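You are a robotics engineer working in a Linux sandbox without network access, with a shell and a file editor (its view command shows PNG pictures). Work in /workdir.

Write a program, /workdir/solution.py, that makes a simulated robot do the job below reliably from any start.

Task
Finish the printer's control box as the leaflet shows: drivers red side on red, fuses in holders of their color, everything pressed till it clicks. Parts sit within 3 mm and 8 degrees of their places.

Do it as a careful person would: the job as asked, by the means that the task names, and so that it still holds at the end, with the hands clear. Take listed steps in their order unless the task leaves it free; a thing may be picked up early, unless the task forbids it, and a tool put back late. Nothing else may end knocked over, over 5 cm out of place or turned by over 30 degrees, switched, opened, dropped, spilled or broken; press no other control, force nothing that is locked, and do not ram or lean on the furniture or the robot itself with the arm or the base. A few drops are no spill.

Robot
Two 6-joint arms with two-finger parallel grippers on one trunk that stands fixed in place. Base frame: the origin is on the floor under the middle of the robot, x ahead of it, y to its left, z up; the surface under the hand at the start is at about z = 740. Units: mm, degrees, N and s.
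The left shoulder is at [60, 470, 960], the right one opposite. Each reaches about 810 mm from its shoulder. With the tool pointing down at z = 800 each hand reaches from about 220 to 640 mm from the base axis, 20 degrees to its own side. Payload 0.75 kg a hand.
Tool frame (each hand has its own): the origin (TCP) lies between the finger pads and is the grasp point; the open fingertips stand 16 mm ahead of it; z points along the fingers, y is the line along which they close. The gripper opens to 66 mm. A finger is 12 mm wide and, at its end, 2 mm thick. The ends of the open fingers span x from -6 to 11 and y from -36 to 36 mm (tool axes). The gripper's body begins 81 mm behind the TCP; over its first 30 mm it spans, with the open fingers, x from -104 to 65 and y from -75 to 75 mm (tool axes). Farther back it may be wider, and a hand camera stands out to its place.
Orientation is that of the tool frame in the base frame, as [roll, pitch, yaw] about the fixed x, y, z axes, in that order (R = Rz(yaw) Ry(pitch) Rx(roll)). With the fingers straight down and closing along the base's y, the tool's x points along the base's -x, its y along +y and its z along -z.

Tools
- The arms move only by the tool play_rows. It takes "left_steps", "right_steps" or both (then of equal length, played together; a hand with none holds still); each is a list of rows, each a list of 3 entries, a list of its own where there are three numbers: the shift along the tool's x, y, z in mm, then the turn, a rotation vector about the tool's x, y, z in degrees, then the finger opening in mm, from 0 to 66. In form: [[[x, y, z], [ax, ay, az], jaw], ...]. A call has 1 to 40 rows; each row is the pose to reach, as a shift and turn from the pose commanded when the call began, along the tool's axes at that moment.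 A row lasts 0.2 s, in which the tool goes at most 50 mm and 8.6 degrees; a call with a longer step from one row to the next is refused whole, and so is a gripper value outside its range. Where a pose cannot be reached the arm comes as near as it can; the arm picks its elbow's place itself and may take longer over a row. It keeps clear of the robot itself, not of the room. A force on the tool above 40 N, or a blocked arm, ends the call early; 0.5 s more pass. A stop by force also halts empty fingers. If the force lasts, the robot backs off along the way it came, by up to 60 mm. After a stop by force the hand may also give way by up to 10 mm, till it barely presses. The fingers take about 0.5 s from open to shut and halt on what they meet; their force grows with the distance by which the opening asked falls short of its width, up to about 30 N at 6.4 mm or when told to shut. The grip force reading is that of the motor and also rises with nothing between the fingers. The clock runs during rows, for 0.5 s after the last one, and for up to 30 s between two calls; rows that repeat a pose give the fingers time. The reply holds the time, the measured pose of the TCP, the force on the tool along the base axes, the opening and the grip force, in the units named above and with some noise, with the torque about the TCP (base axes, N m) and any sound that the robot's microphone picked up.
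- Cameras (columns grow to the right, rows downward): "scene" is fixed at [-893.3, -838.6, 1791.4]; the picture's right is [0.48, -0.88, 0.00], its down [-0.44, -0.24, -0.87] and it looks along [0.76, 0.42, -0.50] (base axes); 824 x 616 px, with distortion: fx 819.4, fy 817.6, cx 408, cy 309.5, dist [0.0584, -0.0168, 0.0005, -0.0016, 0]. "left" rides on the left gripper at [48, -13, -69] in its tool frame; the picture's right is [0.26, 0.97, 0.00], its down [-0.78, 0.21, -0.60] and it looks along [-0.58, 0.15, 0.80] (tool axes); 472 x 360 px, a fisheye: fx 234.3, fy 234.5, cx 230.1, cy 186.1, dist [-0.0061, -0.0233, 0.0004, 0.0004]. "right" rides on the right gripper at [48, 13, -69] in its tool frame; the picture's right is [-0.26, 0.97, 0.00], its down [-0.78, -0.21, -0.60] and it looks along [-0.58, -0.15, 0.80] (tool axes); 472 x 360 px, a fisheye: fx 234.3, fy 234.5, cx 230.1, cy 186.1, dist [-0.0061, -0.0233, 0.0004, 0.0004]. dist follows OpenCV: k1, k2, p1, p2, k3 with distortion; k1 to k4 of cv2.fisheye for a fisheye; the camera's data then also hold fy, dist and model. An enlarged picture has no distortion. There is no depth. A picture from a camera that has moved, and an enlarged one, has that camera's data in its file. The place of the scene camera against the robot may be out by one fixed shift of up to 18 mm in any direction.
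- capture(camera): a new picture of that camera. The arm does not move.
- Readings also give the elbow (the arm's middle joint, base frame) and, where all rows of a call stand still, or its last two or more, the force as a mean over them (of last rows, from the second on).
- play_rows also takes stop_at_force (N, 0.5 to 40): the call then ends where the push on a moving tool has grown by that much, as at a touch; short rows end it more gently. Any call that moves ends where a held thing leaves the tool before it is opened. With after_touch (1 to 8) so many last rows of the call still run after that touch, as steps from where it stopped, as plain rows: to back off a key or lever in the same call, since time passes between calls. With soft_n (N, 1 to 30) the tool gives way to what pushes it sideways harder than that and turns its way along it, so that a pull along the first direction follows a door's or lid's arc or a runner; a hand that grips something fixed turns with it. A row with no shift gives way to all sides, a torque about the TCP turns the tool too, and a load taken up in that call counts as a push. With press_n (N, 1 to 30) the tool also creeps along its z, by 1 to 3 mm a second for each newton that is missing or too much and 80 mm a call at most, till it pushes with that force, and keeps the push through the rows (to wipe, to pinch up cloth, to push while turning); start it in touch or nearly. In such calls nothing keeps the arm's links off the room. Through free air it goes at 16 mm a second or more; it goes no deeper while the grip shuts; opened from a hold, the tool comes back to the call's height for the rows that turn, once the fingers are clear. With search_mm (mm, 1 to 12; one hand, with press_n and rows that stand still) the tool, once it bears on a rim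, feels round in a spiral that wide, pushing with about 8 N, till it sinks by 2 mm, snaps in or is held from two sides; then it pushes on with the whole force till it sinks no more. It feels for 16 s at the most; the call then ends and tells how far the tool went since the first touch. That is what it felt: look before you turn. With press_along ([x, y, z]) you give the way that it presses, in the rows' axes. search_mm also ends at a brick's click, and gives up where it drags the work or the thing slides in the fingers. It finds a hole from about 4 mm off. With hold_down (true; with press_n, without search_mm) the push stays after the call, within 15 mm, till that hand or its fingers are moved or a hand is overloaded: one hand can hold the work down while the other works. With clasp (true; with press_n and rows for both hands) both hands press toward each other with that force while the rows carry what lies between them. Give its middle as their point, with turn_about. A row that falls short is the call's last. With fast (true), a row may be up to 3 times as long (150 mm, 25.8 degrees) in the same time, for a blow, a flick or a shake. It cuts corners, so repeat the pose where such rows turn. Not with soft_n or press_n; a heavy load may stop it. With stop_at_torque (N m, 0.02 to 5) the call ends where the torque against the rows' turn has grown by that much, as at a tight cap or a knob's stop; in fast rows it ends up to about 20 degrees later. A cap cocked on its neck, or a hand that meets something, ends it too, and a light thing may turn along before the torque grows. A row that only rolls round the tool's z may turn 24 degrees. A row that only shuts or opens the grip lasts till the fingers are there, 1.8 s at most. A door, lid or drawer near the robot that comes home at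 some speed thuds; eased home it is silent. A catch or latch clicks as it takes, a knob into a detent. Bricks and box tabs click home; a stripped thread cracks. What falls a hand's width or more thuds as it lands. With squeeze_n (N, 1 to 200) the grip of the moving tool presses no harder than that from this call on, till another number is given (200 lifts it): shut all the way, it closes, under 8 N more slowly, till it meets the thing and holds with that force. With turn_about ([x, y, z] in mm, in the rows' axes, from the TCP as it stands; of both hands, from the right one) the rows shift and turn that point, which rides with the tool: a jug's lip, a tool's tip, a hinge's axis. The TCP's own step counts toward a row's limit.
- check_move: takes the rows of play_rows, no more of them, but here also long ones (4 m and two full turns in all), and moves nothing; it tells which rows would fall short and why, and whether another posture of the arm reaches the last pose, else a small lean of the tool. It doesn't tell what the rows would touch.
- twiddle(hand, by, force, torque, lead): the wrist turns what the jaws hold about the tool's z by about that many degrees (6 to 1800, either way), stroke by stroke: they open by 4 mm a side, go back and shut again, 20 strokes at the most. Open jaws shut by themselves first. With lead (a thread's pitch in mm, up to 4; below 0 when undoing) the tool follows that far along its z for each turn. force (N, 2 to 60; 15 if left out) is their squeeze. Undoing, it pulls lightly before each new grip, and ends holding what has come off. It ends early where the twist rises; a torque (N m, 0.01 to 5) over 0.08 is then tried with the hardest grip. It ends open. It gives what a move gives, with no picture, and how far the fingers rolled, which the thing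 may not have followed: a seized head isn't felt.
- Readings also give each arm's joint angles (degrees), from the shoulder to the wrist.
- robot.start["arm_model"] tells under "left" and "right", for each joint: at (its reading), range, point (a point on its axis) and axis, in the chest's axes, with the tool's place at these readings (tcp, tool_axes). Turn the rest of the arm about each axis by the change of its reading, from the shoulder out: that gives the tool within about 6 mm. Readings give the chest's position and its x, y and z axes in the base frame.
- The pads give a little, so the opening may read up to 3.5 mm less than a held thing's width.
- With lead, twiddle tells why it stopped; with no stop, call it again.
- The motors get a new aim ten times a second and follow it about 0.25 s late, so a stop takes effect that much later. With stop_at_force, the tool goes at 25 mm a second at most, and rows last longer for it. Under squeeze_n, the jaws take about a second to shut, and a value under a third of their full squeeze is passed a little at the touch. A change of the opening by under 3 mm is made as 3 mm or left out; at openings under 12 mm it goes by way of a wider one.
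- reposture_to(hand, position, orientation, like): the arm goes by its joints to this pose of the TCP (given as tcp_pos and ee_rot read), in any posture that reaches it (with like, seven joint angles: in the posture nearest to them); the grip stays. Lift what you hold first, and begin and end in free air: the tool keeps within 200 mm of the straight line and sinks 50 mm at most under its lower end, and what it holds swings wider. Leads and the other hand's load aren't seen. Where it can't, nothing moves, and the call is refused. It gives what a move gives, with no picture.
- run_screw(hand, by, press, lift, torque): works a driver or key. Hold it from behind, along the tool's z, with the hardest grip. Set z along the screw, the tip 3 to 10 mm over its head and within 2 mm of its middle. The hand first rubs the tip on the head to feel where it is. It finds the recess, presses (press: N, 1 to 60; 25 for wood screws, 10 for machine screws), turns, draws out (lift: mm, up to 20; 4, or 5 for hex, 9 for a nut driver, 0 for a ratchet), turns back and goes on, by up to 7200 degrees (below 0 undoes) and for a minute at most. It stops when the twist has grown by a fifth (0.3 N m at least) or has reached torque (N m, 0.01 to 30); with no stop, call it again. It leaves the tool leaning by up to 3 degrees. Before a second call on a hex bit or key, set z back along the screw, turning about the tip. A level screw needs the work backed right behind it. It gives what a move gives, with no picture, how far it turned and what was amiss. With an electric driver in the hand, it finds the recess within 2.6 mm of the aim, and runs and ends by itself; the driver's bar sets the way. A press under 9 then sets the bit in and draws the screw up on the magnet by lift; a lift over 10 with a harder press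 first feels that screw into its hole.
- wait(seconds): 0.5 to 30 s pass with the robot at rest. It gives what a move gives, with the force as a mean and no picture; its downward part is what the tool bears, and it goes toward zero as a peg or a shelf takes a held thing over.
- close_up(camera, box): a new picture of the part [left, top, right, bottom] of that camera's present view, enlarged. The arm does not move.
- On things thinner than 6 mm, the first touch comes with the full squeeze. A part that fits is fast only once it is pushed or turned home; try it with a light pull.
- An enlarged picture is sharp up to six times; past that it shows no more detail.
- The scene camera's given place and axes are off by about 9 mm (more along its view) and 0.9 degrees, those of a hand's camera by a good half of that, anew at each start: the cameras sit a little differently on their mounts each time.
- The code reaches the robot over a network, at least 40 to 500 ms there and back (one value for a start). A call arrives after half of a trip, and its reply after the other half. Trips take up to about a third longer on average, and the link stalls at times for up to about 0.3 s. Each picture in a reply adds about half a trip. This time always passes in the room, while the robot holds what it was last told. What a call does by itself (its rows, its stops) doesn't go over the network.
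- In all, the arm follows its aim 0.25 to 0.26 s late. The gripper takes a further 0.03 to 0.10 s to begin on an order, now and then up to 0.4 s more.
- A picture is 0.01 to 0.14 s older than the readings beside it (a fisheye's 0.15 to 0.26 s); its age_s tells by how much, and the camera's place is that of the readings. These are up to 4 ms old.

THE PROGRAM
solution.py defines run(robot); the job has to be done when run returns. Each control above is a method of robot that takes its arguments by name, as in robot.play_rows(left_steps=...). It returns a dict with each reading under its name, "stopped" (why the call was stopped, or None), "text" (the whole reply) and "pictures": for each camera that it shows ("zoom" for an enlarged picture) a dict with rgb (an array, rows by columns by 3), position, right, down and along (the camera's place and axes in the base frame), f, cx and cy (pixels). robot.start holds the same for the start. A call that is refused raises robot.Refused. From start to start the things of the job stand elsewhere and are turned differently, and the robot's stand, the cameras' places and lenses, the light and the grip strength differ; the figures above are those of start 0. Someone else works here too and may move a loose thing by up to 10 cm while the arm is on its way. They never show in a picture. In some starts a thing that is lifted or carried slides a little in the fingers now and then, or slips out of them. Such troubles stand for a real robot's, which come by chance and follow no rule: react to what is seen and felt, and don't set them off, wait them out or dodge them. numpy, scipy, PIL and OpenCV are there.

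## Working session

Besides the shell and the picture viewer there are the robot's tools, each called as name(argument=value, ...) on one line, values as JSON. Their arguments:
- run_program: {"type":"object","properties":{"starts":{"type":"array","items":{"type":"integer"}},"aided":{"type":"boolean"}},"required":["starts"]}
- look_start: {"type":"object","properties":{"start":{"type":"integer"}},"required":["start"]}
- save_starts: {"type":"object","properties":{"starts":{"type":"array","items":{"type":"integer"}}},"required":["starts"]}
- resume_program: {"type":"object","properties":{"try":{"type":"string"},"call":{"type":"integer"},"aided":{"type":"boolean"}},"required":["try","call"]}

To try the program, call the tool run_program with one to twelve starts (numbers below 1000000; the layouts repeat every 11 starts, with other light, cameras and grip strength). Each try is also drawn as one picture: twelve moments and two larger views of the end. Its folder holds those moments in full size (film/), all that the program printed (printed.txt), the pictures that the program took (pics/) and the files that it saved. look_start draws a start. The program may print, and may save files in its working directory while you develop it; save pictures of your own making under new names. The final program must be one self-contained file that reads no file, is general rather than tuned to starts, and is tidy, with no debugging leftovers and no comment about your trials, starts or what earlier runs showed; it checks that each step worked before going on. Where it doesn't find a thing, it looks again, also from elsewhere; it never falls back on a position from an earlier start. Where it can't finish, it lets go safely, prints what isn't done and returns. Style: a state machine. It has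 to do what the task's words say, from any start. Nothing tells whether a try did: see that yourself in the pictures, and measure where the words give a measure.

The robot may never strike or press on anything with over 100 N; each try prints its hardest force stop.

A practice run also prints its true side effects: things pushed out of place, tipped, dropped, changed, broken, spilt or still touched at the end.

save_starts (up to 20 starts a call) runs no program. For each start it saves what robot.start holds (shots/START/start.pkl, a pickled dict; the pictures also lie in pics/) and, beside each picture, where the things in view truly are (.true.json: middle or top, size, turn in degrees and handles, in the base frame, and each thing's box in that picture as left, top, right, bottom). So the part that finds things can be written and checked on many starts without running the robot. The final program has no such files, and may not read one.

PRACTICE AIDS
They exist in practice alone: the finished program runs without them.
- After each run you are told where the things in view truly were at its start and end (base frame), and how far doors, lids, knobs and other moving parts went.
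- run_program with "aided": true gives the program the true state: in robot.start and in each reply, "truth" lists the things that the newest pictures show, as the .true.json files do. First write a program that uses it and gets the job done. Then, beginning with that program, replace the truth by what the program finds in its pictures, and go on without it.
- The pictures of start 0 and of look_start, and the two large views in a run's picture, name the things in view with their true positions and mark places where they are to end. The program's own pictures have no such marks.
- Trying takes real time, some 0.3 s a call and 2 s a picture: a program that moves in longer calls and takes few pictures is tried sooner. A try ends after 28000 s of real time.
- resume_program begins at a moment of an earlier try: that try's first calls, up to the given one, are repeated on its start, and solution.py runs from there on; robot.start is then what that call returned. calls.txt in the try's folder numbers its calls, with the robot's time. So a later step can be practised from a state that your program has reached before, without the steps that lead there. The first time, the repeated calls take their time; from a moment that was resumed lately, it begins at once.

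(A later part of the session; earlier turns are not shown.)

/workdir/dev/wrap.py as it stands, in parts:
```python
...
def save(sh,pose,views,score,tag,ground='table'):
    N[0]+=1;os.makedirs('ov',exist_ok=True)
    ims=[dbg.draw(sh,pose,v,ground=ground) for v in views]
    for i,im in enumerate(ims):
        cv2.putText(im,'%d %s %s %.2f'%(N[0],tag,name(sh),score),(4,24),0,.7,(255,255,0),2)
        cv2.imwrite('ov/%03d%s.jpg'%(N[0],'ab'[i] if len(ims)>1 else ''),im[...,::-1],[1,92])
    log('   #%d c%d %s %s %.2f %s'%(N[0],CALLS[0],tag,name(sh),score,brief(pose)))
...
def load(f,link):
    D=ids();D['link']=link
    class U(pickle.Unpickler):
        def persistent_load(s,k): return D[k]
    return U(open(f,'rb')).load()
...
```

```bash
cd /workdir; /usr/bin/env python3 - <<'E'
from PIL import Image
d='runs/053_start177/pics/'
n=['260_zoom','261_left','272_zoom','275_left','276_zoom']
ims=[Image.open(d+x+'.png').convert('RGB') for x in n]
ims=[i.resize((int(i.width*420/i.height),420)) for i in ims]
W=max(sum(i.width for i in ims[:3]),sum(i.width for i in ims[3:]))
o=Image.new('RGB',(W,840))
x=0
for i in ims[:3]: o.paste(i,(x,0)); x+=i.width
x=0
for i in ims[3:]: o.paste(i,(x,420)); x+=i.width
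o.save('/tmp/m177.png')
E
cat src/f_*.py | head -330
```

```text
# ---------------------------------------------------------------------------------------------
# Planning: each choice is the cheapest of many candidates, checked for reach and for room
# ---------------------------------------------------------------------------------------------

STANDOFF = 45       # from where a hand looks at what it is about to grip
HOVER = 60          # and from where it looks at the spot on which it is about to set its load
EASY_REACH = 535    # from the shoulder, with the fingers straight down


@dataclass(eq=False)
class Grasp:
    hand: Hand
    thing: Thing
    use: str            # "fit", "pass", "move" or "pull"
    grip: Grip
    pose: np.ndarray
    hold: np.ndarray    # the thing's pose in the hand, once the fingers have squared it
    opening: float


def cheapest(options, more):
    """Of (cost, option) pairs, the one that is cheapest with the further costs that `more` yields for it."""
    least, best = np.inf, None
    for cost, option in sorted(options, key=lambda pair: pair[0]):
        if cost >= least:
            break
        for cost in itertools.accumulate(more(option), initial=cost):
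            if cost >= least:
                break
        else:
            least, best = cost, option
    return least, best


def crowding(hull, scene, least, ample):
    """A cost from 0 to 3 for having less than ample room; infinite under the least."""
    room = clearance(hull, scene)
    return np.inf if room < least else 3 * max(ample - room, 0) / (ample - least)


def beyond_reach(hand, point):
    return max(length((point - hand.shoulder)[:2]) - EASY_REACH, 0)


def on_table(shape, pose):
    """The pose raised or lowered till the shape just touches the table."""
    return shift(z=TABLE - carry(pose, shape.corners)[:, 2].min()) @ pose


def backed(pose, distance):
    return pose @ shift(z=-distance)


class Planner:
    def __init__(self, bench, hands):
        self.bench, self.hands = bench, hands
        self.fitter, self.helper = hands
        self.random = np.random.default_rng(0)
        self.unrest = 0.1   # how much chance counts in a choice; more after a failure

    def other(self, hand):
        return self.hands[hand is self.hands[0]]

    def chance(self):
        return self.random.uniform(0, self.unrest)

    def assign_roles(self):
        """Make that arm the fitter with which the least has to be moved about, or else the one nearer the seat."""
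        def work(hands):
            self.fitter, self.helper = hands
            box, seat = self.bench.box, self.bench.steps[0][1]
            parts = [thing for thing in self.bench.things if thing.kind not in (BOX_KIND, RACK_KIND)]
            cost = sum(min(beyond_reach(self.taker(part.pose), part.middle) / 35, 3) for part in parts)
            if self.too_far():
                sliding = self.slide()[0] + self.grasp(self.fitter, box, "pull")[0] / 2
                cost += min(sliding, 100 + beyond_reach(self.fitter, (box.pose @ seat)[:3, 3]))
            return cost

        self.fitter, self.helper = min(self.hands, self.hands[::-1], key=work)

    def route(self, hand, goal):
        """A path that rises as far as is needed, crosses over, and comes down on the goal."""
        scene = self.bench.obstacles() + [TABLE_TOP] + self.other(hand).solids(without=[hand.load])

        def room(path):
            return min(clearance(hand.bulk(q), scene) for q in path)

        start, end = hand.angles, hand.joints(goal)
        at_ends = min(room([start]), room([end]), 12)
        options = []
        for back, lift in itertools.product((0, 70), (0, 25, 50, 80, 120, 170, 230)):
            low, high = (hand.joints(shift(-back, 0, lift) @ pose) for pose in (hand.pose, goal))
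            low, high = np.clip((low, high), np.min((start, end, LOWEST), 0), np.max((start, end, HIGHEST), 0))
            rising, across, sinking = hand.sweep(start, low), hand.sweep(low, high), hand.sweep(high, end)
            spare = room(across)
            if room(rising + sinking) > at_ends - 4 and spare > 3:
                options.append((spare, rising[1:] + across[1:] + sinking[1:] if back + lift else across[1:]))
                if spare > min(8 + 4 * len(across), 32):
                    break
        if not options:
            raise Trouble(f"no free way for the {hand.side} hand")
        return max(options, key=lambda option: option[0])[1]

    # Looking

    def vantage(self, hand, targets, distances, tilts, dislike=lambda pose: 0, screens=()):
        """A pose from which the hand's camera sees these points past the screens."""
        point, sight = np.mean(targets, 0), unit(np.array([-0.24, 0.05 * hand.outward, 0.95]))
        scene = self.bench.obstacles() + [TABLE_TOP, *screens]
        options = []
        for yaw, tilt, distance in self.random.uniform(*np.transpose([(-110, 110), tilts, distances]), (700, 3)):
            attitude = pointing(heading(point - hand.shoulder) + yaw, tilt)
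            pose = placed(attitude, point - carry(attitude, hand.camera[:3, 3] + sight * distance))
            options.append((hand.strain(pose) + dislike(pose) + self.chance(), pose))

        def more(pose):
            eye = carry(pose, hand.camera[:3, 3])
            hidden = cast(scene, eye, unit(targets - eye))[0] < length(targets - eye) - 2
            yield 8 * hidden.mean()
            yield crowding(hand.bulk(hand.joints(pose)), scene, 18, 40)

        return cheapest(options, more)[1]

    def watch(self, part, seated):
        """A pose from which the helper sees the fitter put a part on its seat: near, low and across."""
        fitter, helper, seat = self.fitter, self.helper, seated[:3, 3]
        low = fitter.joints(shift(z=part.kind.entry) @ seated @ inverse(fitter.hold))
        foot = carry(shift(z=4) @ seated, part.shape.points[part.shape.points[:, 2] < 4])
        foot = np.r_[foot, seat + lattice(*[(-45, -25, 25, 45)] * 2, [6])]
        own_sight = unit(seat - carry(fitter.pose_at(low), fitter.camera[:3, 3]))

        def dislike(pose):
            sight = seat - carry(pose, helper.camera[:3, 3])
            along_row = abs(unit(sight * (1, 1, 0)) @ self.bench.box.pose[:3, 0]) - 0.72
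            askance = 10 * abs(along_row) if part.shape.large else 25 * max(along_row, 0)
            parallax = 1 - abs(unit(sight) @ own_sight)
            return length(sight) / 80 - 4 * parallax + 8 * abs(unit(sight)[2] + 0.6) + askance

        screens = fitter.solids(without=[] if part.shape.large else [part]) + fitter.solids(low, [part])
        return self.vantage(helper, foot, (110 + 1.3 * part.shape.radius, 400), (20, 60), dislike, screens)

    # Gripping

    def passing(self, hand, thing, hold):
        """(cost, grasp in the thing's frame) for each way in which the fitter can take it from this hold."""
        giver = [(gripper(round(thing.kind.grips[0].width), hand.outward), inverse(hold))]
        ways = []
        for grip, spare in itertools.product(thing.kind.fitting, (16, 12, 9)):
            for pose in grip.from_above():
                grasp = Grasp(self.fitter, thing, "fit", grip, pose, inverse(pose), grip.width + spare)
                hull = np.vstack([self.fitter.hull(backed(pose, back), grasp.opening) for back in (0, 10)])
                tips = hull[:, 3] < 3
                spread = np.degrees(np.arccos(np.clip(pose[:3, 2] @ hold[2, :3], -1, 1)))
                cost = crowding(hull[tips], giver, 0.8, 2.5) + crowding(hull[~tips], giver, 8, 25)
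                if np.isfinite(cost) and spread < 155:
                    ways.append((cost + max(spread - 115, 0) / 15 + (16 - spare) / 3.5, grasp))
        return ways

    def holds(self, thing, use):
        """(cost, grip, hand pose, the same if square to the thing, skew) for each way to close on a thing."""
        if use == "fit":
            for grip in thing.kind.fitting:
                for pose in grip.from_above():
                    yield 0, grip, thing.pose @ pose, thing.pose @ pose, 0
            return
        floor = carry(thing.pose, thing.shape.corners)[:, 2].min() + 0.5
        step = 12 if thing.shape.large else 6   # a small part that is gripped askew readily springs out
        skews = {"pull": (-10, 0, 10), "pass": range(-18, 19, step), "move": range(-48, 49, step)}[use]
        offsets = [(0, 0), (0, 0.5)]
        if use == "move":
            offsets += [(0, 1.3), (0, 2.2), *itertools.product((-0.2, 0.2, -0.45, 0.45), (0, 0.5, 1.3))]
        for grip in thing.kind.grips:
            line, at = thing.pose[:3, :3] @ grip.axis, shift(*carry(thing.pose, grip.centre))
            if abs(line[2]) > 0.65 or (use == "pass" and not grip.firm):
                continue
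            across = unit(np.cross(line, UP)) * thing.shape.radius
            for way, tilt in itertools.product((line, -line), (*range(-48, 49, 8), -44, 44)):
                square = turn(z=heading(way) - 90) @ turn(x=heading((length(way[:2]), way[2]))) @ pointing(0, tilt)
                square = square @ shift(z=grip.depth)
                lowest = carry(at @ square, lattice((-5, 5), (-grip.width / 2, grip.width / 2), [0]))[:, 2].min()
                skewed = [(skew, turn(z=skew) @ square) for skew in skews]
                for aside, shallow in offsets:
                    raised = shift(*aside * across + UP * (max(floor - lowest, 0) + shallow * grip.depth)) @ at
                    cost = abs(tilt) / 30 + 2 * shallow + 7 * abs(aside) + 4 * (not grip.firm)
                    for skew, pose in skewed:
                        yield cost + (skew / step) ** 2, grip, raised @ pose, raised @ square, skew

    def grasp(self, hand, thing, use, dislike=lambda grasp: 0):
        """The best grasp of a thing by this hand for this use, as (cost, grasp)."""
        others = self.bench.obstacles(thing)
        scene, options = others + [(thing.shape, thing.pose)], []
        for cost, grip, pose, square, skew in self.holds(thing, use):
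            for spare in (14, 7) if length(carry(pose, WRIST) - hand.shoulder) < STRETCH else ():
                opening = min(grip.width + spare + min(abs(skew) / 3, 8), 66)
                grasp = Grasp(hand, thing, use, grip, pose, inverse(square) @ thing.pose, opening)
                options.append((cost + 7 / spare + self.chance(), grasp))

        def more(grasp):
            yield hand.strain(grasp.pose) + dislike(grasp)
            pad = carry(grasp.pose, (0, -grasp.opening, -2))
            yield 0 if use != "move" or thing.shape.cast(thing.pose, pad, grasp.pose[None, :3, 1])[0] < 99 else np.inf
            yield hand.strain(backed(grasp.pose, STANDOFF)) / 2
            hull = np.vstack([hand.hull(backed(grasp.pose, back), grasp.opening) for back in (0, 8, 20, STANDOFF)])
            yield crowding(hull, scene, 0.5, 4)
            yield crowding(hull[hull[:, 3] > 3], scene + [TABLE_TOP], 6, 20)
            hull = np.vstack([hand.hull(grasp.pose, gape) for gape in np.linspace(grasp.grip.width, grasp.opening, 5)])
            yield 3 * crowding(hull[hull[:, 3] < 1], others, -0.3, 3)
            if use == "pass":
                yield min((cost for cost, _ in self.passing(hand, thing, grasp.hold)), default=np.inf)
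            if use == "fit":
                yield self.seating(thing, grasp.hold)[0]

        return cheapest(options, more)

    def next_grasp(self, things):
        """How to go on with one of these parts: fit it, hand it over, or else bring it nearer."""
        ways = [(0, self.fitter, "fit"), (1, self.helper, "pass"), *((9, hand, "move") for hand in self.hands)]
        least, best = np.inf, None
        for (extra, hand, use), thing in itertools.product(ways, things):
            if use == "move" and hand is self.taker(thing.pose) and not beyond_reach(hand, thing.middle):
                extra += 10
            if extra < least and (use == "move" or hand is self.taker(thing.pose)):
                cost, grasp = self.grasp(hand, thing, use)
                if cost + extra < least:
                    least, best = cost + extra, grasp
        return best

    def taker(self, pose):
        """The hand that has to pick up a part which lies so."""
        return self.fitter if pose[2, 2] > 0.9 else self.helper

    # Carrying

    def seating(self, thing, hold):
        """The best turn of a held part on the present step's seat, as (cost, pose on the box)."""
        box, seat = self.bench.box, self.bench.steps[0][1]
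        options = []
        for yaw in thing.kind.turns:
            pose = box.pose @ seat @ turn(z=yaw) @ inverse(hold)
            options.append((self.fitter.strain(pose) + self.fitter.strain(shift(z=60) @ pose), seat @ turn(z=yaw)))
        return min(options, key=lambda option: option[0])

    def meeting(self, hand):
        """Where to hand a part over, low above the bare table: (giver's pose, fitter's grasp on the part)."""
        fitter, scene = self.fitter, self.bench.obstacles()
        ways = {}
        for cost, grasp in sorted(self.passing(hand, hand.load, hand.hold), key=lambda way: -way[0]):
            both = np.r_[hand.hull(shift()), fitter.hull(hand.hold @ grasp.pose, grasp.opening)]
            ways[grasp.pose.tobytes()] = cost + self.seating(hand.load, grasp.hold)[0], grasp, both
        options, now = [], hand.angles
        bounds = np.transpose([(260, 560), (-280, 280), (-70, 70), (15, 90), (-20, 20), (0, 2), (0, 1)])
        for x, y, yaw, tilt, lean, flip, rise in self.random.uniform(*bounds, (4000, 7)):
            attitude = pointing(heading((x, y) - hand.shoulder[:2]) + yaw, tilt) @ turn(z=lean + 180 * int(flip))
            for cost, grasp, both in ways.values():
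                height = max(24 - (both[:, :3] @ attitude[2, :3] - both[:, 3]).min(), 40) + 90 * rise ** 3
                cost += height / 20 + max(360 - x, 0) / 50 + self.chance()
                options.append((cost, (shift(x, y, TABLE + height) @ attitude, grasp)))

        def more(option):
            giver, taker = option[0], option[0] @ hand.hold @ option[1].pose
            yield hand.strain(giver)
            yield fitter.strain(taker) + fitter.strain(backed(taker, STANDOFF + 20)) / 2
            yield np.abs(hand.joints(giver) - now).max() / 150
            yield crowding(np.array([[*giver[:2, 3], TABLE + 10, 0]]), scene, 15, 60)
            hulls = [fitter.bulk(fitter.joints(backed(taker, back))) for back in (0, STANDOFF + 20)]
            hulls += [hand.bulk(hand.joints(giver)), hand.hull(backed(giver, STANDOFF))]
            yield crowding(np.vstack(hulls), scene, 12, 30) + crowding(np.vstack(hulls), [TABLE_TOP], 15, 22)

        return cheapest(options, more)[1]

    def placing(self, hand):
        """The load's pose on the table: the usual one, unless the hand is much more upright in another."""
        kind, shape, options = hand.load.kind, hand.load.shape, []
        for (rank, attitude), yaw in itertools.product(enumerate(kind.placings or kind.rests), kind.turns):
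            lying = on_table(shape, attitude @ turn(z=yaw) @ shift(*-shape.middle))
            pose = lying @ inverse(hand.hold)
            hull = hand.hull(pose, hand.width + 14)
            room = (hull[:, 2] - hull[:, 3])[hull[:, 3] > 3].min() - TABLE
            options.append((pose[2, 2] + max(1 - room / 8, 0) + 0.4 * (rank > 0), lying))
        return min(options, key=lambda option: option[0])[1]

    def spot(self, hand, keep_free):
        """A hand pose that sets the load down where it can be taken well."""
        shape, lying = hand.load.shape, self.placing(hand)
        scene, options = self.bench.obstacles() + list(keep_free), []
        taker = self.taker(lying)
        for x, y, yaw in self.random.uniform((225, -520, 0), (620, 520, 360), (4000, 3)):
            pose = shift(x, y) @ turn(z=yaw) @ lying
            cost = beyond_reach(taker, pose[:3, 3]) / 12 + length(pose[:3, 3] - hand.pose[:3, 3]) / 400
            options.append((cost + max(320 - x, 0) / 80, pose))

        def more(pose):
            yield max(hand.strain(shift(z=height) @ pose @ inverse(hand.hold)) for height in (0, HOVER))
            hull = np.vstack([hand.hull(backed(pose @ inverse(hand.hold), back), hand.width + 14) for back in (0, 30)])
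            under = solid_hull(shape, pose) * (1, 1, 0, 0) + (0, 0, TABLE + 3, 0)
            edge = max(215 - under[:, 0].min(), 0) / 5
            yield crowding(hull, scene, 8, 22) + crowding(under, scene, 8, 40) + edge

        pose = cheapest(options, more)[1]
        return None if pose is None else pose @ inverse(hand.hold)

    # Sliding the box

    def overreach(self, pose):
        """By how much the farthest seat of a box at this pose is beyond the fitter's easy reach."""
        return max(beyond_reach(self.fitter, (pose @ seat)[:3, 3]) for _, seat in self.bench.steps)

    def too_far(self):
        return self.overreach(self.bench.box.pose) > 30

    def track(self, way):
        """The box at places all along a slide."""
        box = self.bench.box
        return [(box.shape, shift(*way * share) @ box.pose) for share in np.linspace(0, 1, 2 + int(length(way) / 25))]

    def in_the_way(self, way):
        track, box = self.track(way), self.bench.box
        blockers = []
        for thing in self.bench.things:
            hull = solid_hull(thing.shape, shift(z=20) @ thing.pose)
            if thing is not box and clearance(hull, track[1:]) < min(14, clearance(hull, track[:1]) - 2):
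                blockers.append(thing)
        return blockers

    def slide(self, least=20):
        """(cost, way) to slide the box: toward the fitter's shoulder, as the arm is weak to the side."""
        box, options = self.bench.box, []
        inward = unit((self.fitter.shoulder - box.middle) * (1, 1, 0))
        for veer, distance in lattice(range(-24, 25, 8), range(least, 260, 10)):
            way = carry(turn(z=veer), inward) * distance
```

View /tmp/m177.png

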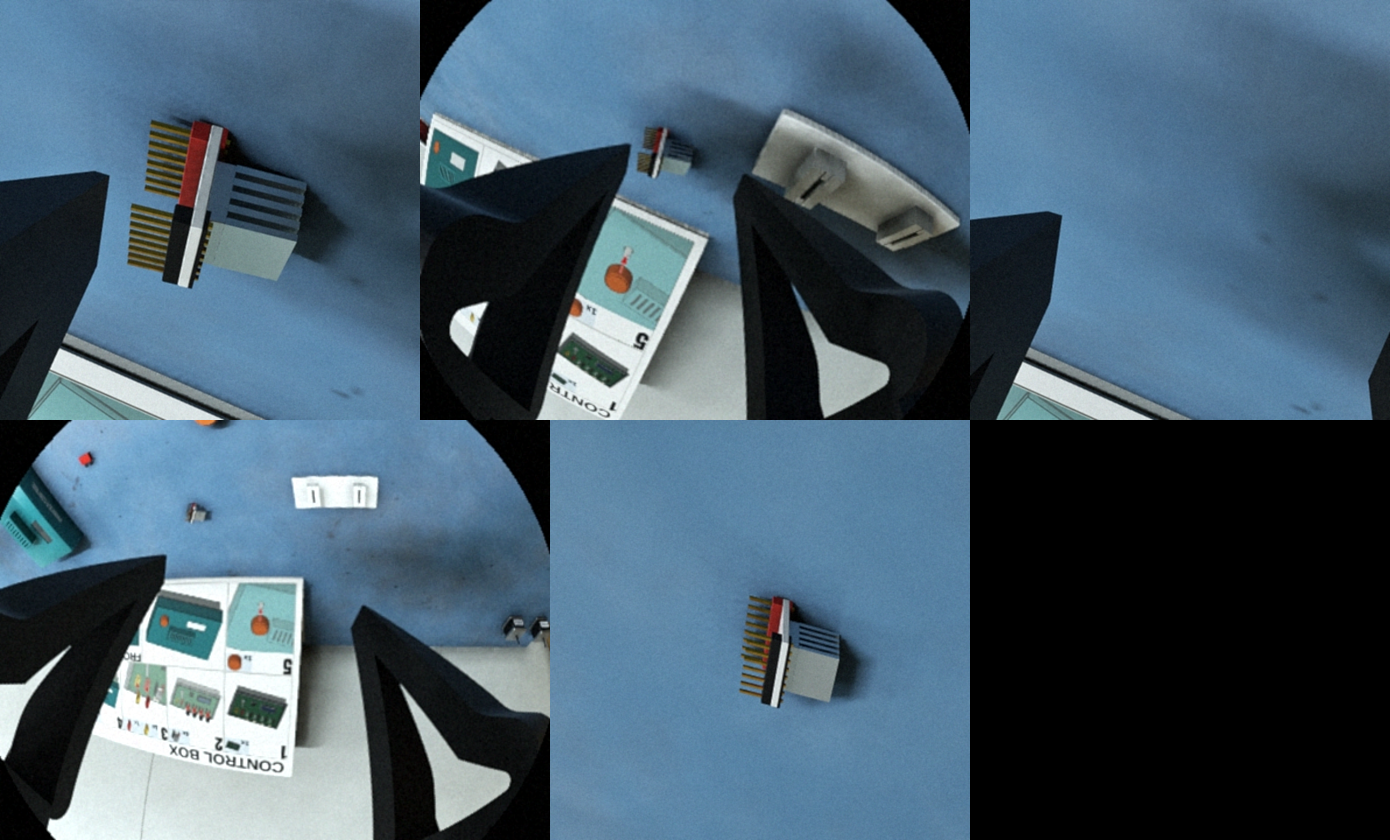

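```bash
cd /workdir; cat > /tmp/ver.py <<'E'
import glob, json, cv2, numpy as np
tiles={}
for s in range(171,183):
    if s==177: continue
    fs=sorted(glob.glob(f'runs/053_start{s}/pics/*_zoom.png'), key=lambda f:int(f.split('/')[-1].split('_')[0]))
    rows=[]
    for f in fs[-26:]:
        im=cv2.imread(f); j=json.load(open(f[:-3]+'json'))
        hsv=cv2.cvtColor(im,cv2.COLOR_BGR2HSV)
        g=((hsv[...,0]>45)&(hsv[...,0]<80)&(hsv[...,1]>70)&(hsv[...,2]>25)).mean()
        t=((hsv[...,0]>=82)&(hsv[...,0]<97)&(hsv[...,1]>130)&(hsv[...,2]>25)).mean()
        rows.append((f.split('/')[-1][:3],round(j['f']),round(g,2),round(t,2)))
    print(s,' '.join(f"{a}:{b}/{c}/{d}" for a,b,c,d in rows))
E
python3 /tmp/ver.py; for s in $(seq 171 182); do echo "== $s: $(tail -1 runs/053_start$s/printed.txt)"; done
```

```text
171 486:142/0.0/0.32 488:141/0.0/0.19 494:141/0.0/0.31 501:420/0.0/0.15 503:142/0.0/0.17 510:140/0.0/0.29 513:530/0.03/0.12 514:470/0.02/0.09 516:465/0.0/0.11 518:465/0.0/0.11 520:464/0.0/0.11 524:465/0.0/0.11 532:464/0.0/0.12 536:891/0.0/0.0 545:754/0.0/0.0 548:383/0.0/0.12 550:214/0.0/0.23 551:878/0.01/0.21 556:200/0.0/0.23 557:869/0.02/0.22 560:202/0.0/0.23 561:870/0.02/0.22 564:191/0.0/0.23 565:868/0.03/0.24 572:299/0.0/0.29 573:866/0.0/0.23
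172 587:371/0.0/0.11 589:182/0.0/0.16 598:135/0.0/0.21 602:463/0.03/0.11 603:417/0.03/0.1 605:414/0.0/0.16 607:412/0.0/0.16 609:414/0.0/0.16 611:414/0.0/0.16 614:414/0.0/0.17 620:414/0.0/0.17 623:961/0.0/0.0 629:842/0.0/0.0 631:878/0.0/0.0 639:842/0.0/0.0 642:1046/0.0/0.0 648:928/0.0/0.0 651:323/0.0/0.2 653:267/0.0/0.14 654:790/0.0/0.42 656:259/0.0/0.13 657:790/0.0/0.46 659:245/0.0/0.13 660:785/0.0/0.48 666:358/0.0/0.2 667:784/0.0/0.49
173 488:429/0.26/0.0 489:1229/0.15/0.1 495:567/0.34/0.0 496:1226/0.17/0.13 499:173/0.01/0.11 505:135/0.05/0.12 508:479/0.03/0.11 509:439/0.03/0.09 512:432/0.0/0.15 517:431/0.0/0.15 519:432/0.0/0.16 523:431/0.0/0.16 530:431/0.0/0.16 533:1044/0.0/0.0 542:903/0.0/0.0 545:369/0.0/0.14 547:270/0.0/0.32 548:837/0.0/0.29 551:257/0.0/0.31 552:831/0.0/0.3 554:251/0.0/0.31 555:828/0.0/0.31 558:251/0.0/0.31 559:830/0.0/0.32 565:358/0.0/0.34 566:830/0.0/0.33
174 463:450/0.32/0.0 464:1449/0.18/0.0 471:599/0.36/0.0 472:1449/0.2/0.0 475:142/0.0/0.12 482:135/0.0/0.22 485:556/0.04/0.14 486:503/0.04/0.13 488:503/0.0/0.16 490:500/0.0/0.16 493:502/0.0/0.15 497:501/0.0/0.15 505:501/0.0/0.16 508:1076/0.0/0.0 517:946/0.0/0.0 521:384/0.0/0.2 523:291/0.0/0.17 524:878/0.0/0.39 529:282/0.0/0.17 530:866/0.0/0.41 534:288/0.0/0.16 535:871/0.0/0.4 537:276/0.0/0.15 538:867/0.0/0.41 544:390/0.0/0.23 545:868/0.0/0.46
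175 418:495/0.27/0.0 419:1277/0.18/0.05 424:493/0.27/0.0 425:1283/0.18/0.04 432:624/0.33/0.0 433:1285/0.2/0.07 437:190/0.01/0.16 446:135/0.03/0.17 449:433/0.03/0.12 450:385/0.03/0.1 452:380/0.0/0.16 455:379/0.0/0.16 457:381/0.0/0.16 461:381/0.0/0.16 469:380/0.0/0.16 472:1120/0.0/0.0 479:1003/0.0/0.0 482:333/0.0/0.15 484:301/0.0/0.36 485:798/0.0/0.36 487:290/0.0/0.36 488:793/0.0/0.37 491:279/0.0/0.36 492:787/0.0/0.39 498:385/0.0/0.4 499:786/0.0/0.42
176 458:1256/0.21/0.0 465:353/0.16/0.0 466:1258/0.21/0.0 472:514/0.23/0.0 473:1254/0.27/0.0 476:143/0.0/0.07 483:142/0.0/0.13 486:532/0.04/0.13 487:472/0.03/0.1 489:474/0.0/0.15 494:475/0.0/0.16 496:474/0.0/0.16 498:474/0.0/0.16 501:475/0.0/0.16 508:475/0.0/0.16 512:885/0.0/0.0 520:742/0.0/0.0 523:340/0.0/0.13 525:212/0.0/0.37 526:705/0.0/0.38 528:203/0.0/0.38 529:696/0.0/0.38 531:146/0.0/0.31 532:693/0.01/0.38 539:287/0.0/0.45 540:688/0.0/0.39
178 496:1323/0.3/0.12 502:594/0.38/0.0 503:1327/0.32/0.18 506:140/0.0/0.12 514:136/0.0/0.22 517:573/0.05/0.17 519:499/0.04/0.14 521:500/0.0/0.17 526:500/0.0/0.17 531:500/0.0/0.17 533:500/0.0/0.17 535:501/0.0/0.18 542:501/0.0/0.19 545:1006/0.0/0.0 554:880/0.0/0.0 557:373/0.0/0.19 559:252/0.0/0.11 560:817/0.0/0.35 565:245/0.0/0.11 566:816/0.0/0.35 568:235/0.0/0.11 569:818/0.0/0.35 576:231/0.0/0.1 577:811/0.0/0.34 584:354/0.0/0.19 585:805/0.0/0.35
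179 464:970/0.13/0.0 471:342/0.13/0.0 472:971/0.12/0.0 479:470/0.19/0.0 480:967/0.14/0.0 483:136/0.0/0.14 489:140/0.0/0.28 492:564/0.04/0.13 493:503/0.03/0.11 495:502/0.0/0.16 500:503/0.0/0.16 502:502/0.0/0.16 509:500/0.0/0.17 512:860/0.0/0.0 520:713/0.0/0.0 523:299/0.0/0.16 525:206/0.0/0.35 526:657/0.01/0.4 531:198/0.0/0.36 532:645/0.01/0.39 534:191/0.0/0.36 535:646/0.01/0.39 539:183/0.0/0.36 540:648/0.01/0.39 546:275/0.0/0.44 547:646/0.0/0.41
180 468:188/0.0/0.11 474:110/0.03/0.06 481:337/0.04/0.11 483:190/0.0/0.11 489:134/0.04/0.09 497:348/0.03/0.1 499:188/0.0/0.11 506:134/0.04/0.09 509:577/0.04/0.17 510:506/0.03/0.13 512:510/0.0/0.16 515:511/0.0/0.16 517:513/0.0/0.16 520:513/0.0/0.16 529:515/0.0/0.17 532:1126/0.0/0.0 541:1011/0.0/0.0 544:348/0.0/0.16 548:313/0.0/0.32 549:796/0.0/0.33 552:301/0.0/0.32 553:797/0.0/0.34 555:292/0.0/0.31 556:793/0.0/0.34 562:392/0.0/0.36 563:790/0.0/0.37
181 453:1314/0.29/0.08 460:400/0.32/0.01 461:1312/0.3/0.07 467:551/0.38/0.01 468:1312/0.32/0.16 471:110/0.01/0.06 484:429/0.04/0.15 486:134/0.03/0.08 492:136/0.02/0.14 495:524/0.05/0.13 496:461/0.04/0.11 498:458/0.0/0.14 500:460/0.0/0.15 503:460/0.0/0.15 510:459/0.0/0.16 513:920/0.0/0.0 520:813/0.0/0.0 523:313/0.0/0.17 525:230/0.0/0.1 526:703/0.0/0.32 530:218/0.0/0.1 531:702/0.0/0.31 533:204/0.0/0.09 534:699/0.0/0.3 540:318/0.0/0.19 541:700/0.0/0.32
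182 452:145/0.02/0.15 458:134/0.01/0.23 460:135/0.0/0.05 468:186/0.0/0.07 470:140/0.0/0.08 478:134/0.0/0.13 481:468/0.02/0.11 482:427/0.02/0.09 485:414/0.0/0.11 490:411/0.0/0.12 492:409/0.0/0.12 496:408/0.0/0.12 505:408/0.0/0.12 508:1036/0.0/0.0 516:887/0.0/0.0 519:365/0.0/0.16 521:255/0.0/0.21 522:826/0.0/0.32 528:246/0.0/0.22 529:822/0.0/0.31 531:247/0.0/0.21 532:828/0.0/0.31 534:237/0.0/0.21 535:824/0.0/0.32 541:355/0.0/0.27 542:824/0.0/0.36
== 171: The control box is finished.
== 172: The control box is finished.
== 173: The control box is finished.
== 174: The control box is finished.
== 175: The control box is finished.
== 176: The control box is finished.
== 177: Not fitted: driver, cover, knob.
== 178: The control box is finished.
== 179: The control box is finished.
== 180: The control box is finished.
== 181: The control box is finished.
== 182: The control box is finished.
```

```bash
cd /workdir; cat > /tmp/ver2.py <<'E'
import glob, json, cv2, numpy as np
tiles=[]
for s in range(171,183):
    if s==177: continue
    fs=sorted(glob.glob(f'runs/053_start{s}/pics/*_zoom.png'), key=lambda f:int(f.split('/')[-1].split('_')[0]))
    pick=None
    for i in range(len(fs)-1,0,-1):
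        f=fs[i]; im=cv2.imread(f)
        hsv=cv2.cvtColor(im,cv2.COLOR_BGR2HSV)
        g=((hsv[...,0]>45)&(hsv[...,0]<80)&(hsv[...,1]>70)&(hsv[...,2]>25)).mean()
        if g>0.1: pick=i; break
    # box inspection by the helper with the cover held above
    box=None
    for f in fs[pick+1:]:
        im=cv2.imread(f); j=json.load(open(f[:-3]+'json'))
        hsv=cv2.cvtColor(im,cv2.COLOR_BGR2HSV)
        g=((hsv[...,0]>45)&(hsv[...,0]<80)&(hsv[...,1]>70)&(hsv[...,2]>25)).mean()
        if j['f']>400 and g>0.015: box=f; break
    im=cv2.imread(box); h,w=im.shape[:2]
    im=im[int(.12*h):int(.88*h),int(.08*w):int(.92*w)]
    im=cv2.resize(im,(640,580),interpolation=cv2.INTER_CUBIC)
    im=(255*(im/255.)**0.75).astype(np.uint8)
    cv2.putText(im,f"{s} {box.split('/')[-1][:3]}",(8,28),0,0.9,(0,255,255),2)
    tiles.append(im)
tiles.append(np.zeros_like(tiles[0]))
for k in range(2):
    t=tiles[6*k:6*k+6]
    cv2.imwrite(f'/tmp/pre{k}.png',np.vstack([np.hstack(t[:3]),np.hstack(t[3:])]))
E
python3 /tmp/ver2.py
```

```text
(no output)
```

View /tmp/pre0.png

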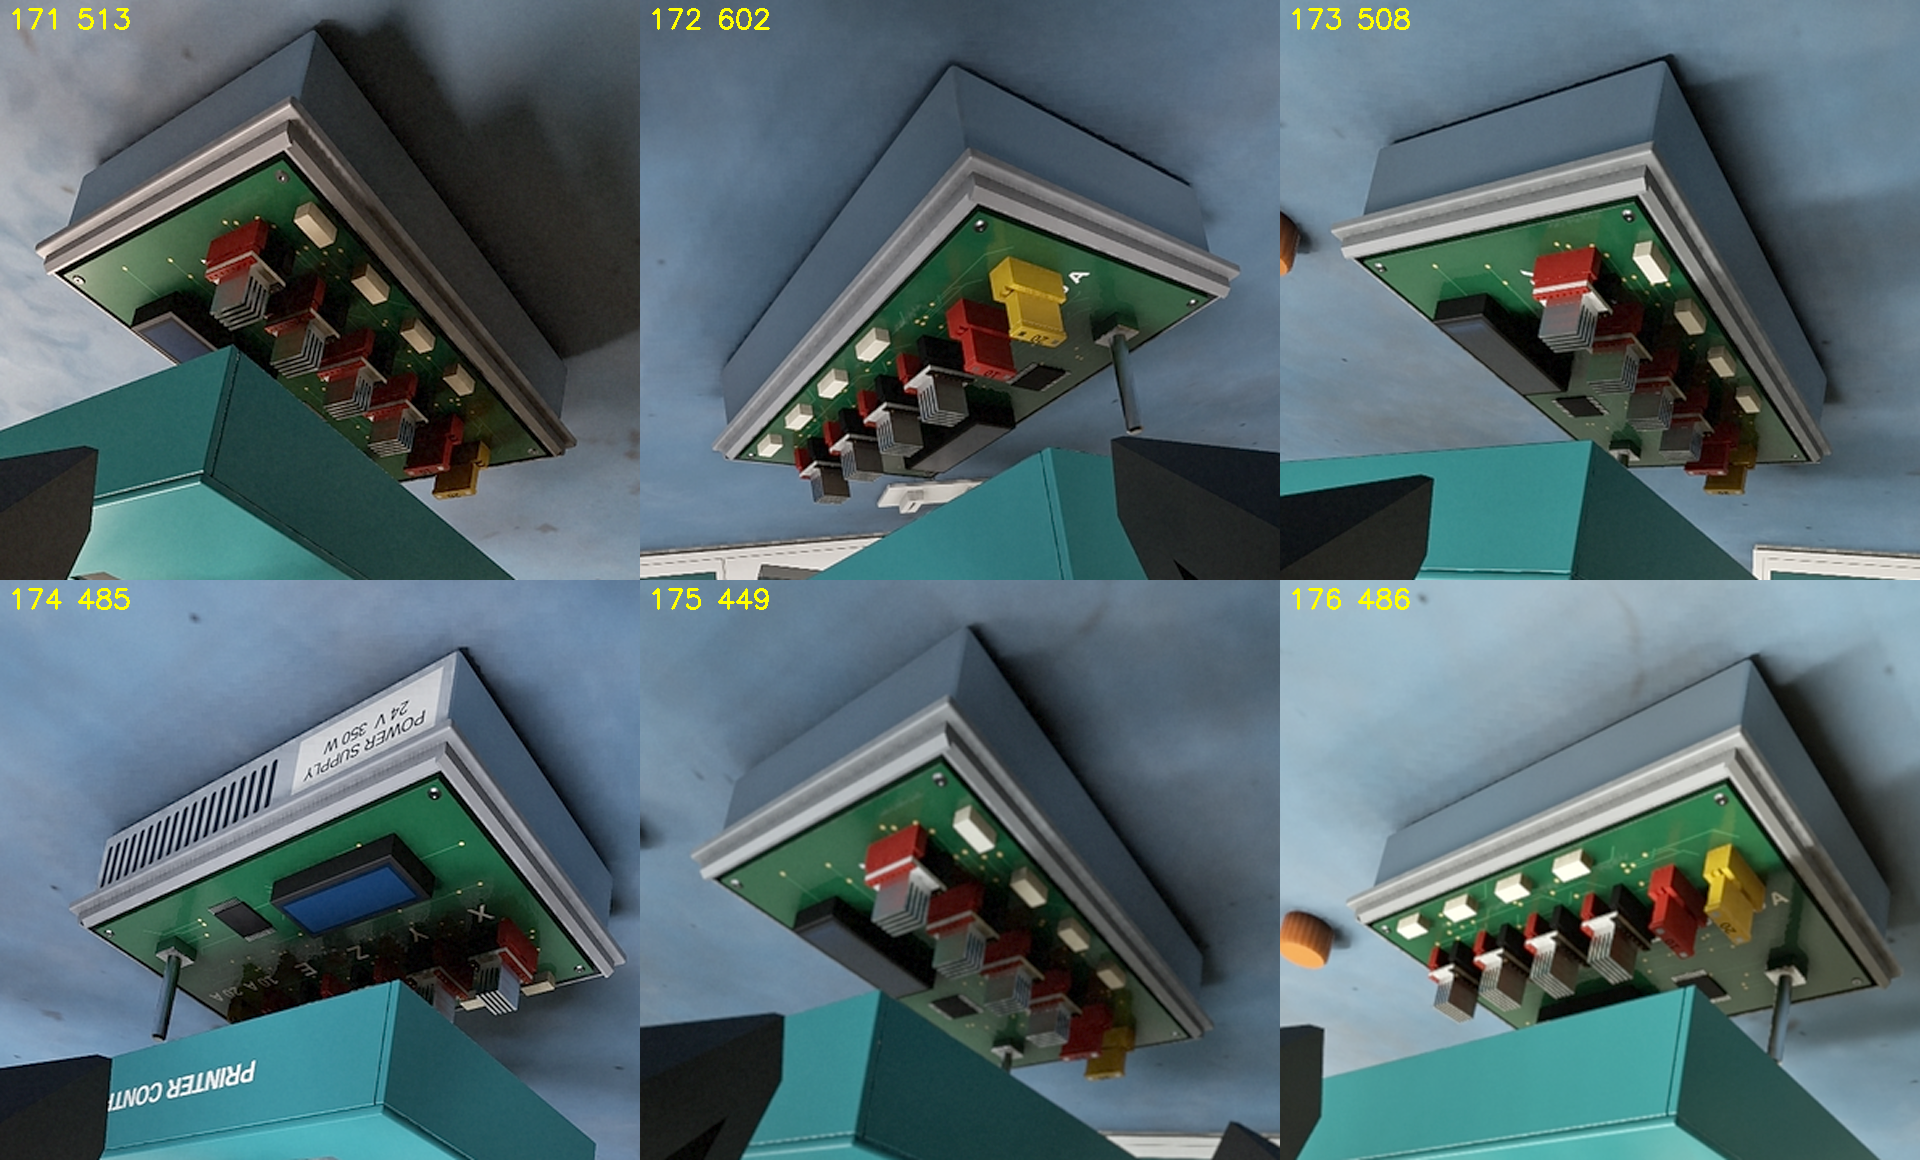

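View /tmp/pre1.png

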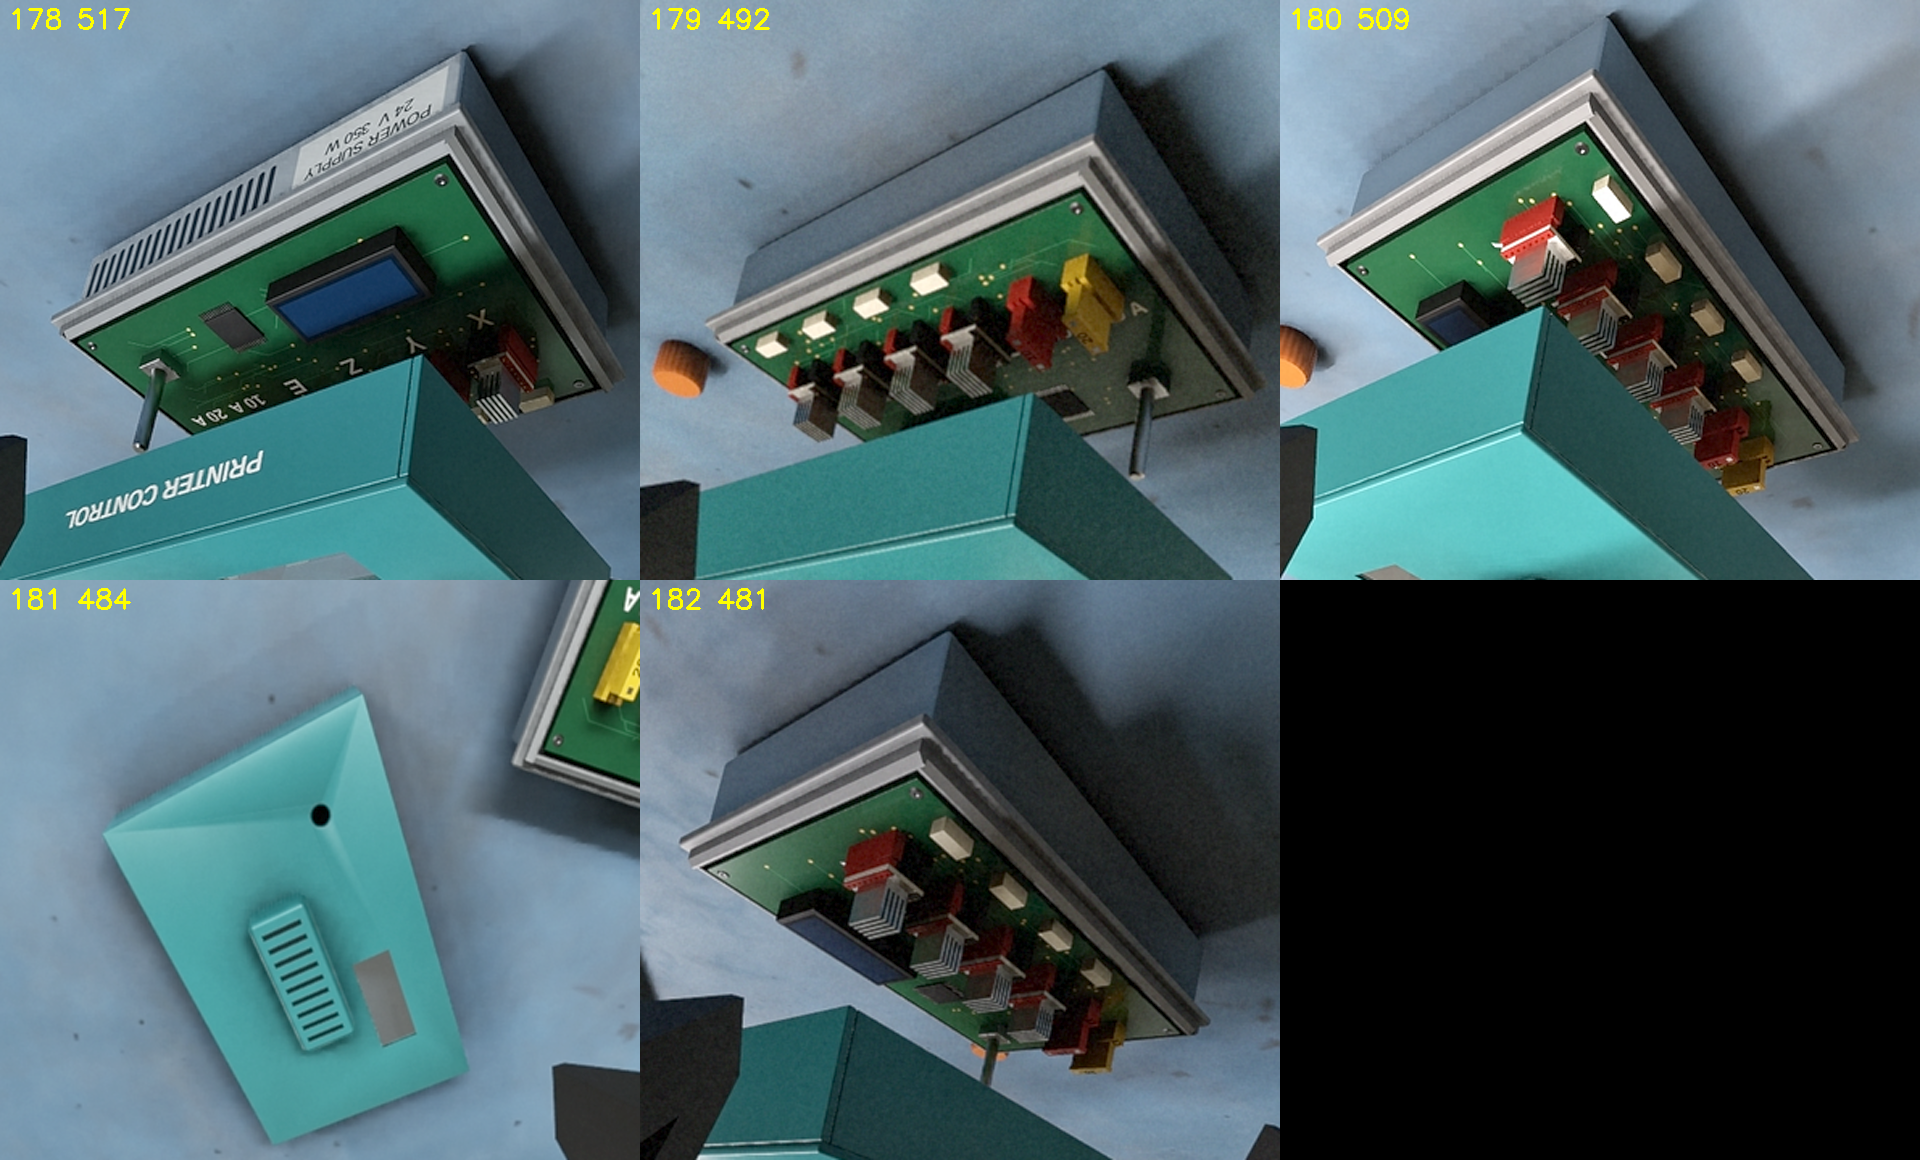

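```bash
cd /workdir; cat > /tmp/ver3.py <<'E'
import glob, json, cv2, numpy as np
def zooms(s): return sorted(glob.glob(f'runs/053_start{s}/pics/*_zoom.png'), key=lambda f:int(f.split('/')[-1].split('_')[0]))
def tile(f,s,size=(620,560)):
    im=cv2.resize(cv2.imread(f),size,interpolation=cv2.INTER_CUBIC)
    im=(255*(im/255.)**0.75).astype(np.uint8)
    cv2.putText(im,f"{s} {f.split('/')[-1][:3]}",(8,28),0,0.9,(0,255,255),2); return im
rows=[[],[]]
for s,last in ((174,471),(178,502),(181,467)):
    fs=[f for f in zooms(s) if int(f.split('/')[-1][:3])<=last]
    # last whole-box look before the final fuse, and the look after it was let go
    js=[json.load(open(f[:-3]+'json'))['f'] for f in fs]
    print(s,[(f.split('/')[-1][:3],round(j)) for f,j in zip(fs[-14:],js[-14:])])
    rows[1].append(tile(fs[-1],s))
    k=next(i for i in range(len(fs)-1,0,-1) if int(fs[i].split('/')[-1][:3])-int(fs[i-1].split('/')[-1][:3])>1 and int(fs[i+1].split('/')[-1][:3])-int(fs[i].split('/')[-1][:3])>1) if False else None
    n=[int(f.split('/')[-1][:3]) for f in fs]
    k=max(i for i in range(1,len(n)-1) if n[i]-n[i-1]>1 and n[i+1]-n[i]>1)
    rows[0].append(tile(fs[k],s))
cv2.imwrite('/tmp/pre2.png',np.vstack([np.hstack(r) for r in rows]))
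t=[tile(zooms(s)[-1],s,(440,400)) for s in range(171,183) if s!=177]
t.append(np.zeros_like(t[0]))
cv2.imwrite('/tmp/end.png',np.vstack([np.hstack(t[i:i+4]) for i in (0,4,8)]))
e=[]
for s in range(171,183):
    im=cv2.imread(f'runs/053_start{s}/film.png')[600:1000,52:588]
    im=cv2.resize(im[100:340,100:440],(476,336)); cv2.putText(im,str(s),(8,28),0,0.9,(0,0,255),2); e.append(im)
cv2.imwrite('/tmp/end2.png',np.vstack([np.hstack(e[i:i+4]) for i in (0,4,8)]))
E
python3 /tmp/ver3.py
```

```text
174 [('430', 1070), ('438', 1005), ('443', 390), ('446', 484), ('447', 1465), ('452', 463), ('453', 1454), ('455', 460), ('456', 1454), ('458', 452), ('459', 1454), ('463', 450), ('464', 1449), ('471', 599)]
178 [('454', 1152), ('463', 1018), ('466', 1043), ('475', 980), ('479', 344), ('481', 452), ('482', 1314), ('485', 438), ('486', 1329), ('488', 428), ('489', 1325), ('495', 426), ('496', 1323), ('502', 594)]
181 [('418', 1054), ('426', 948), ('431', 954), ('437', 913), ('441', 340), ('444', 426), ('445', 1302), ('449', 409), ('450', 1310), ('452', 405), ('453', 1314), ('460', 400), ('461', 1312), ('467', 551)]
```

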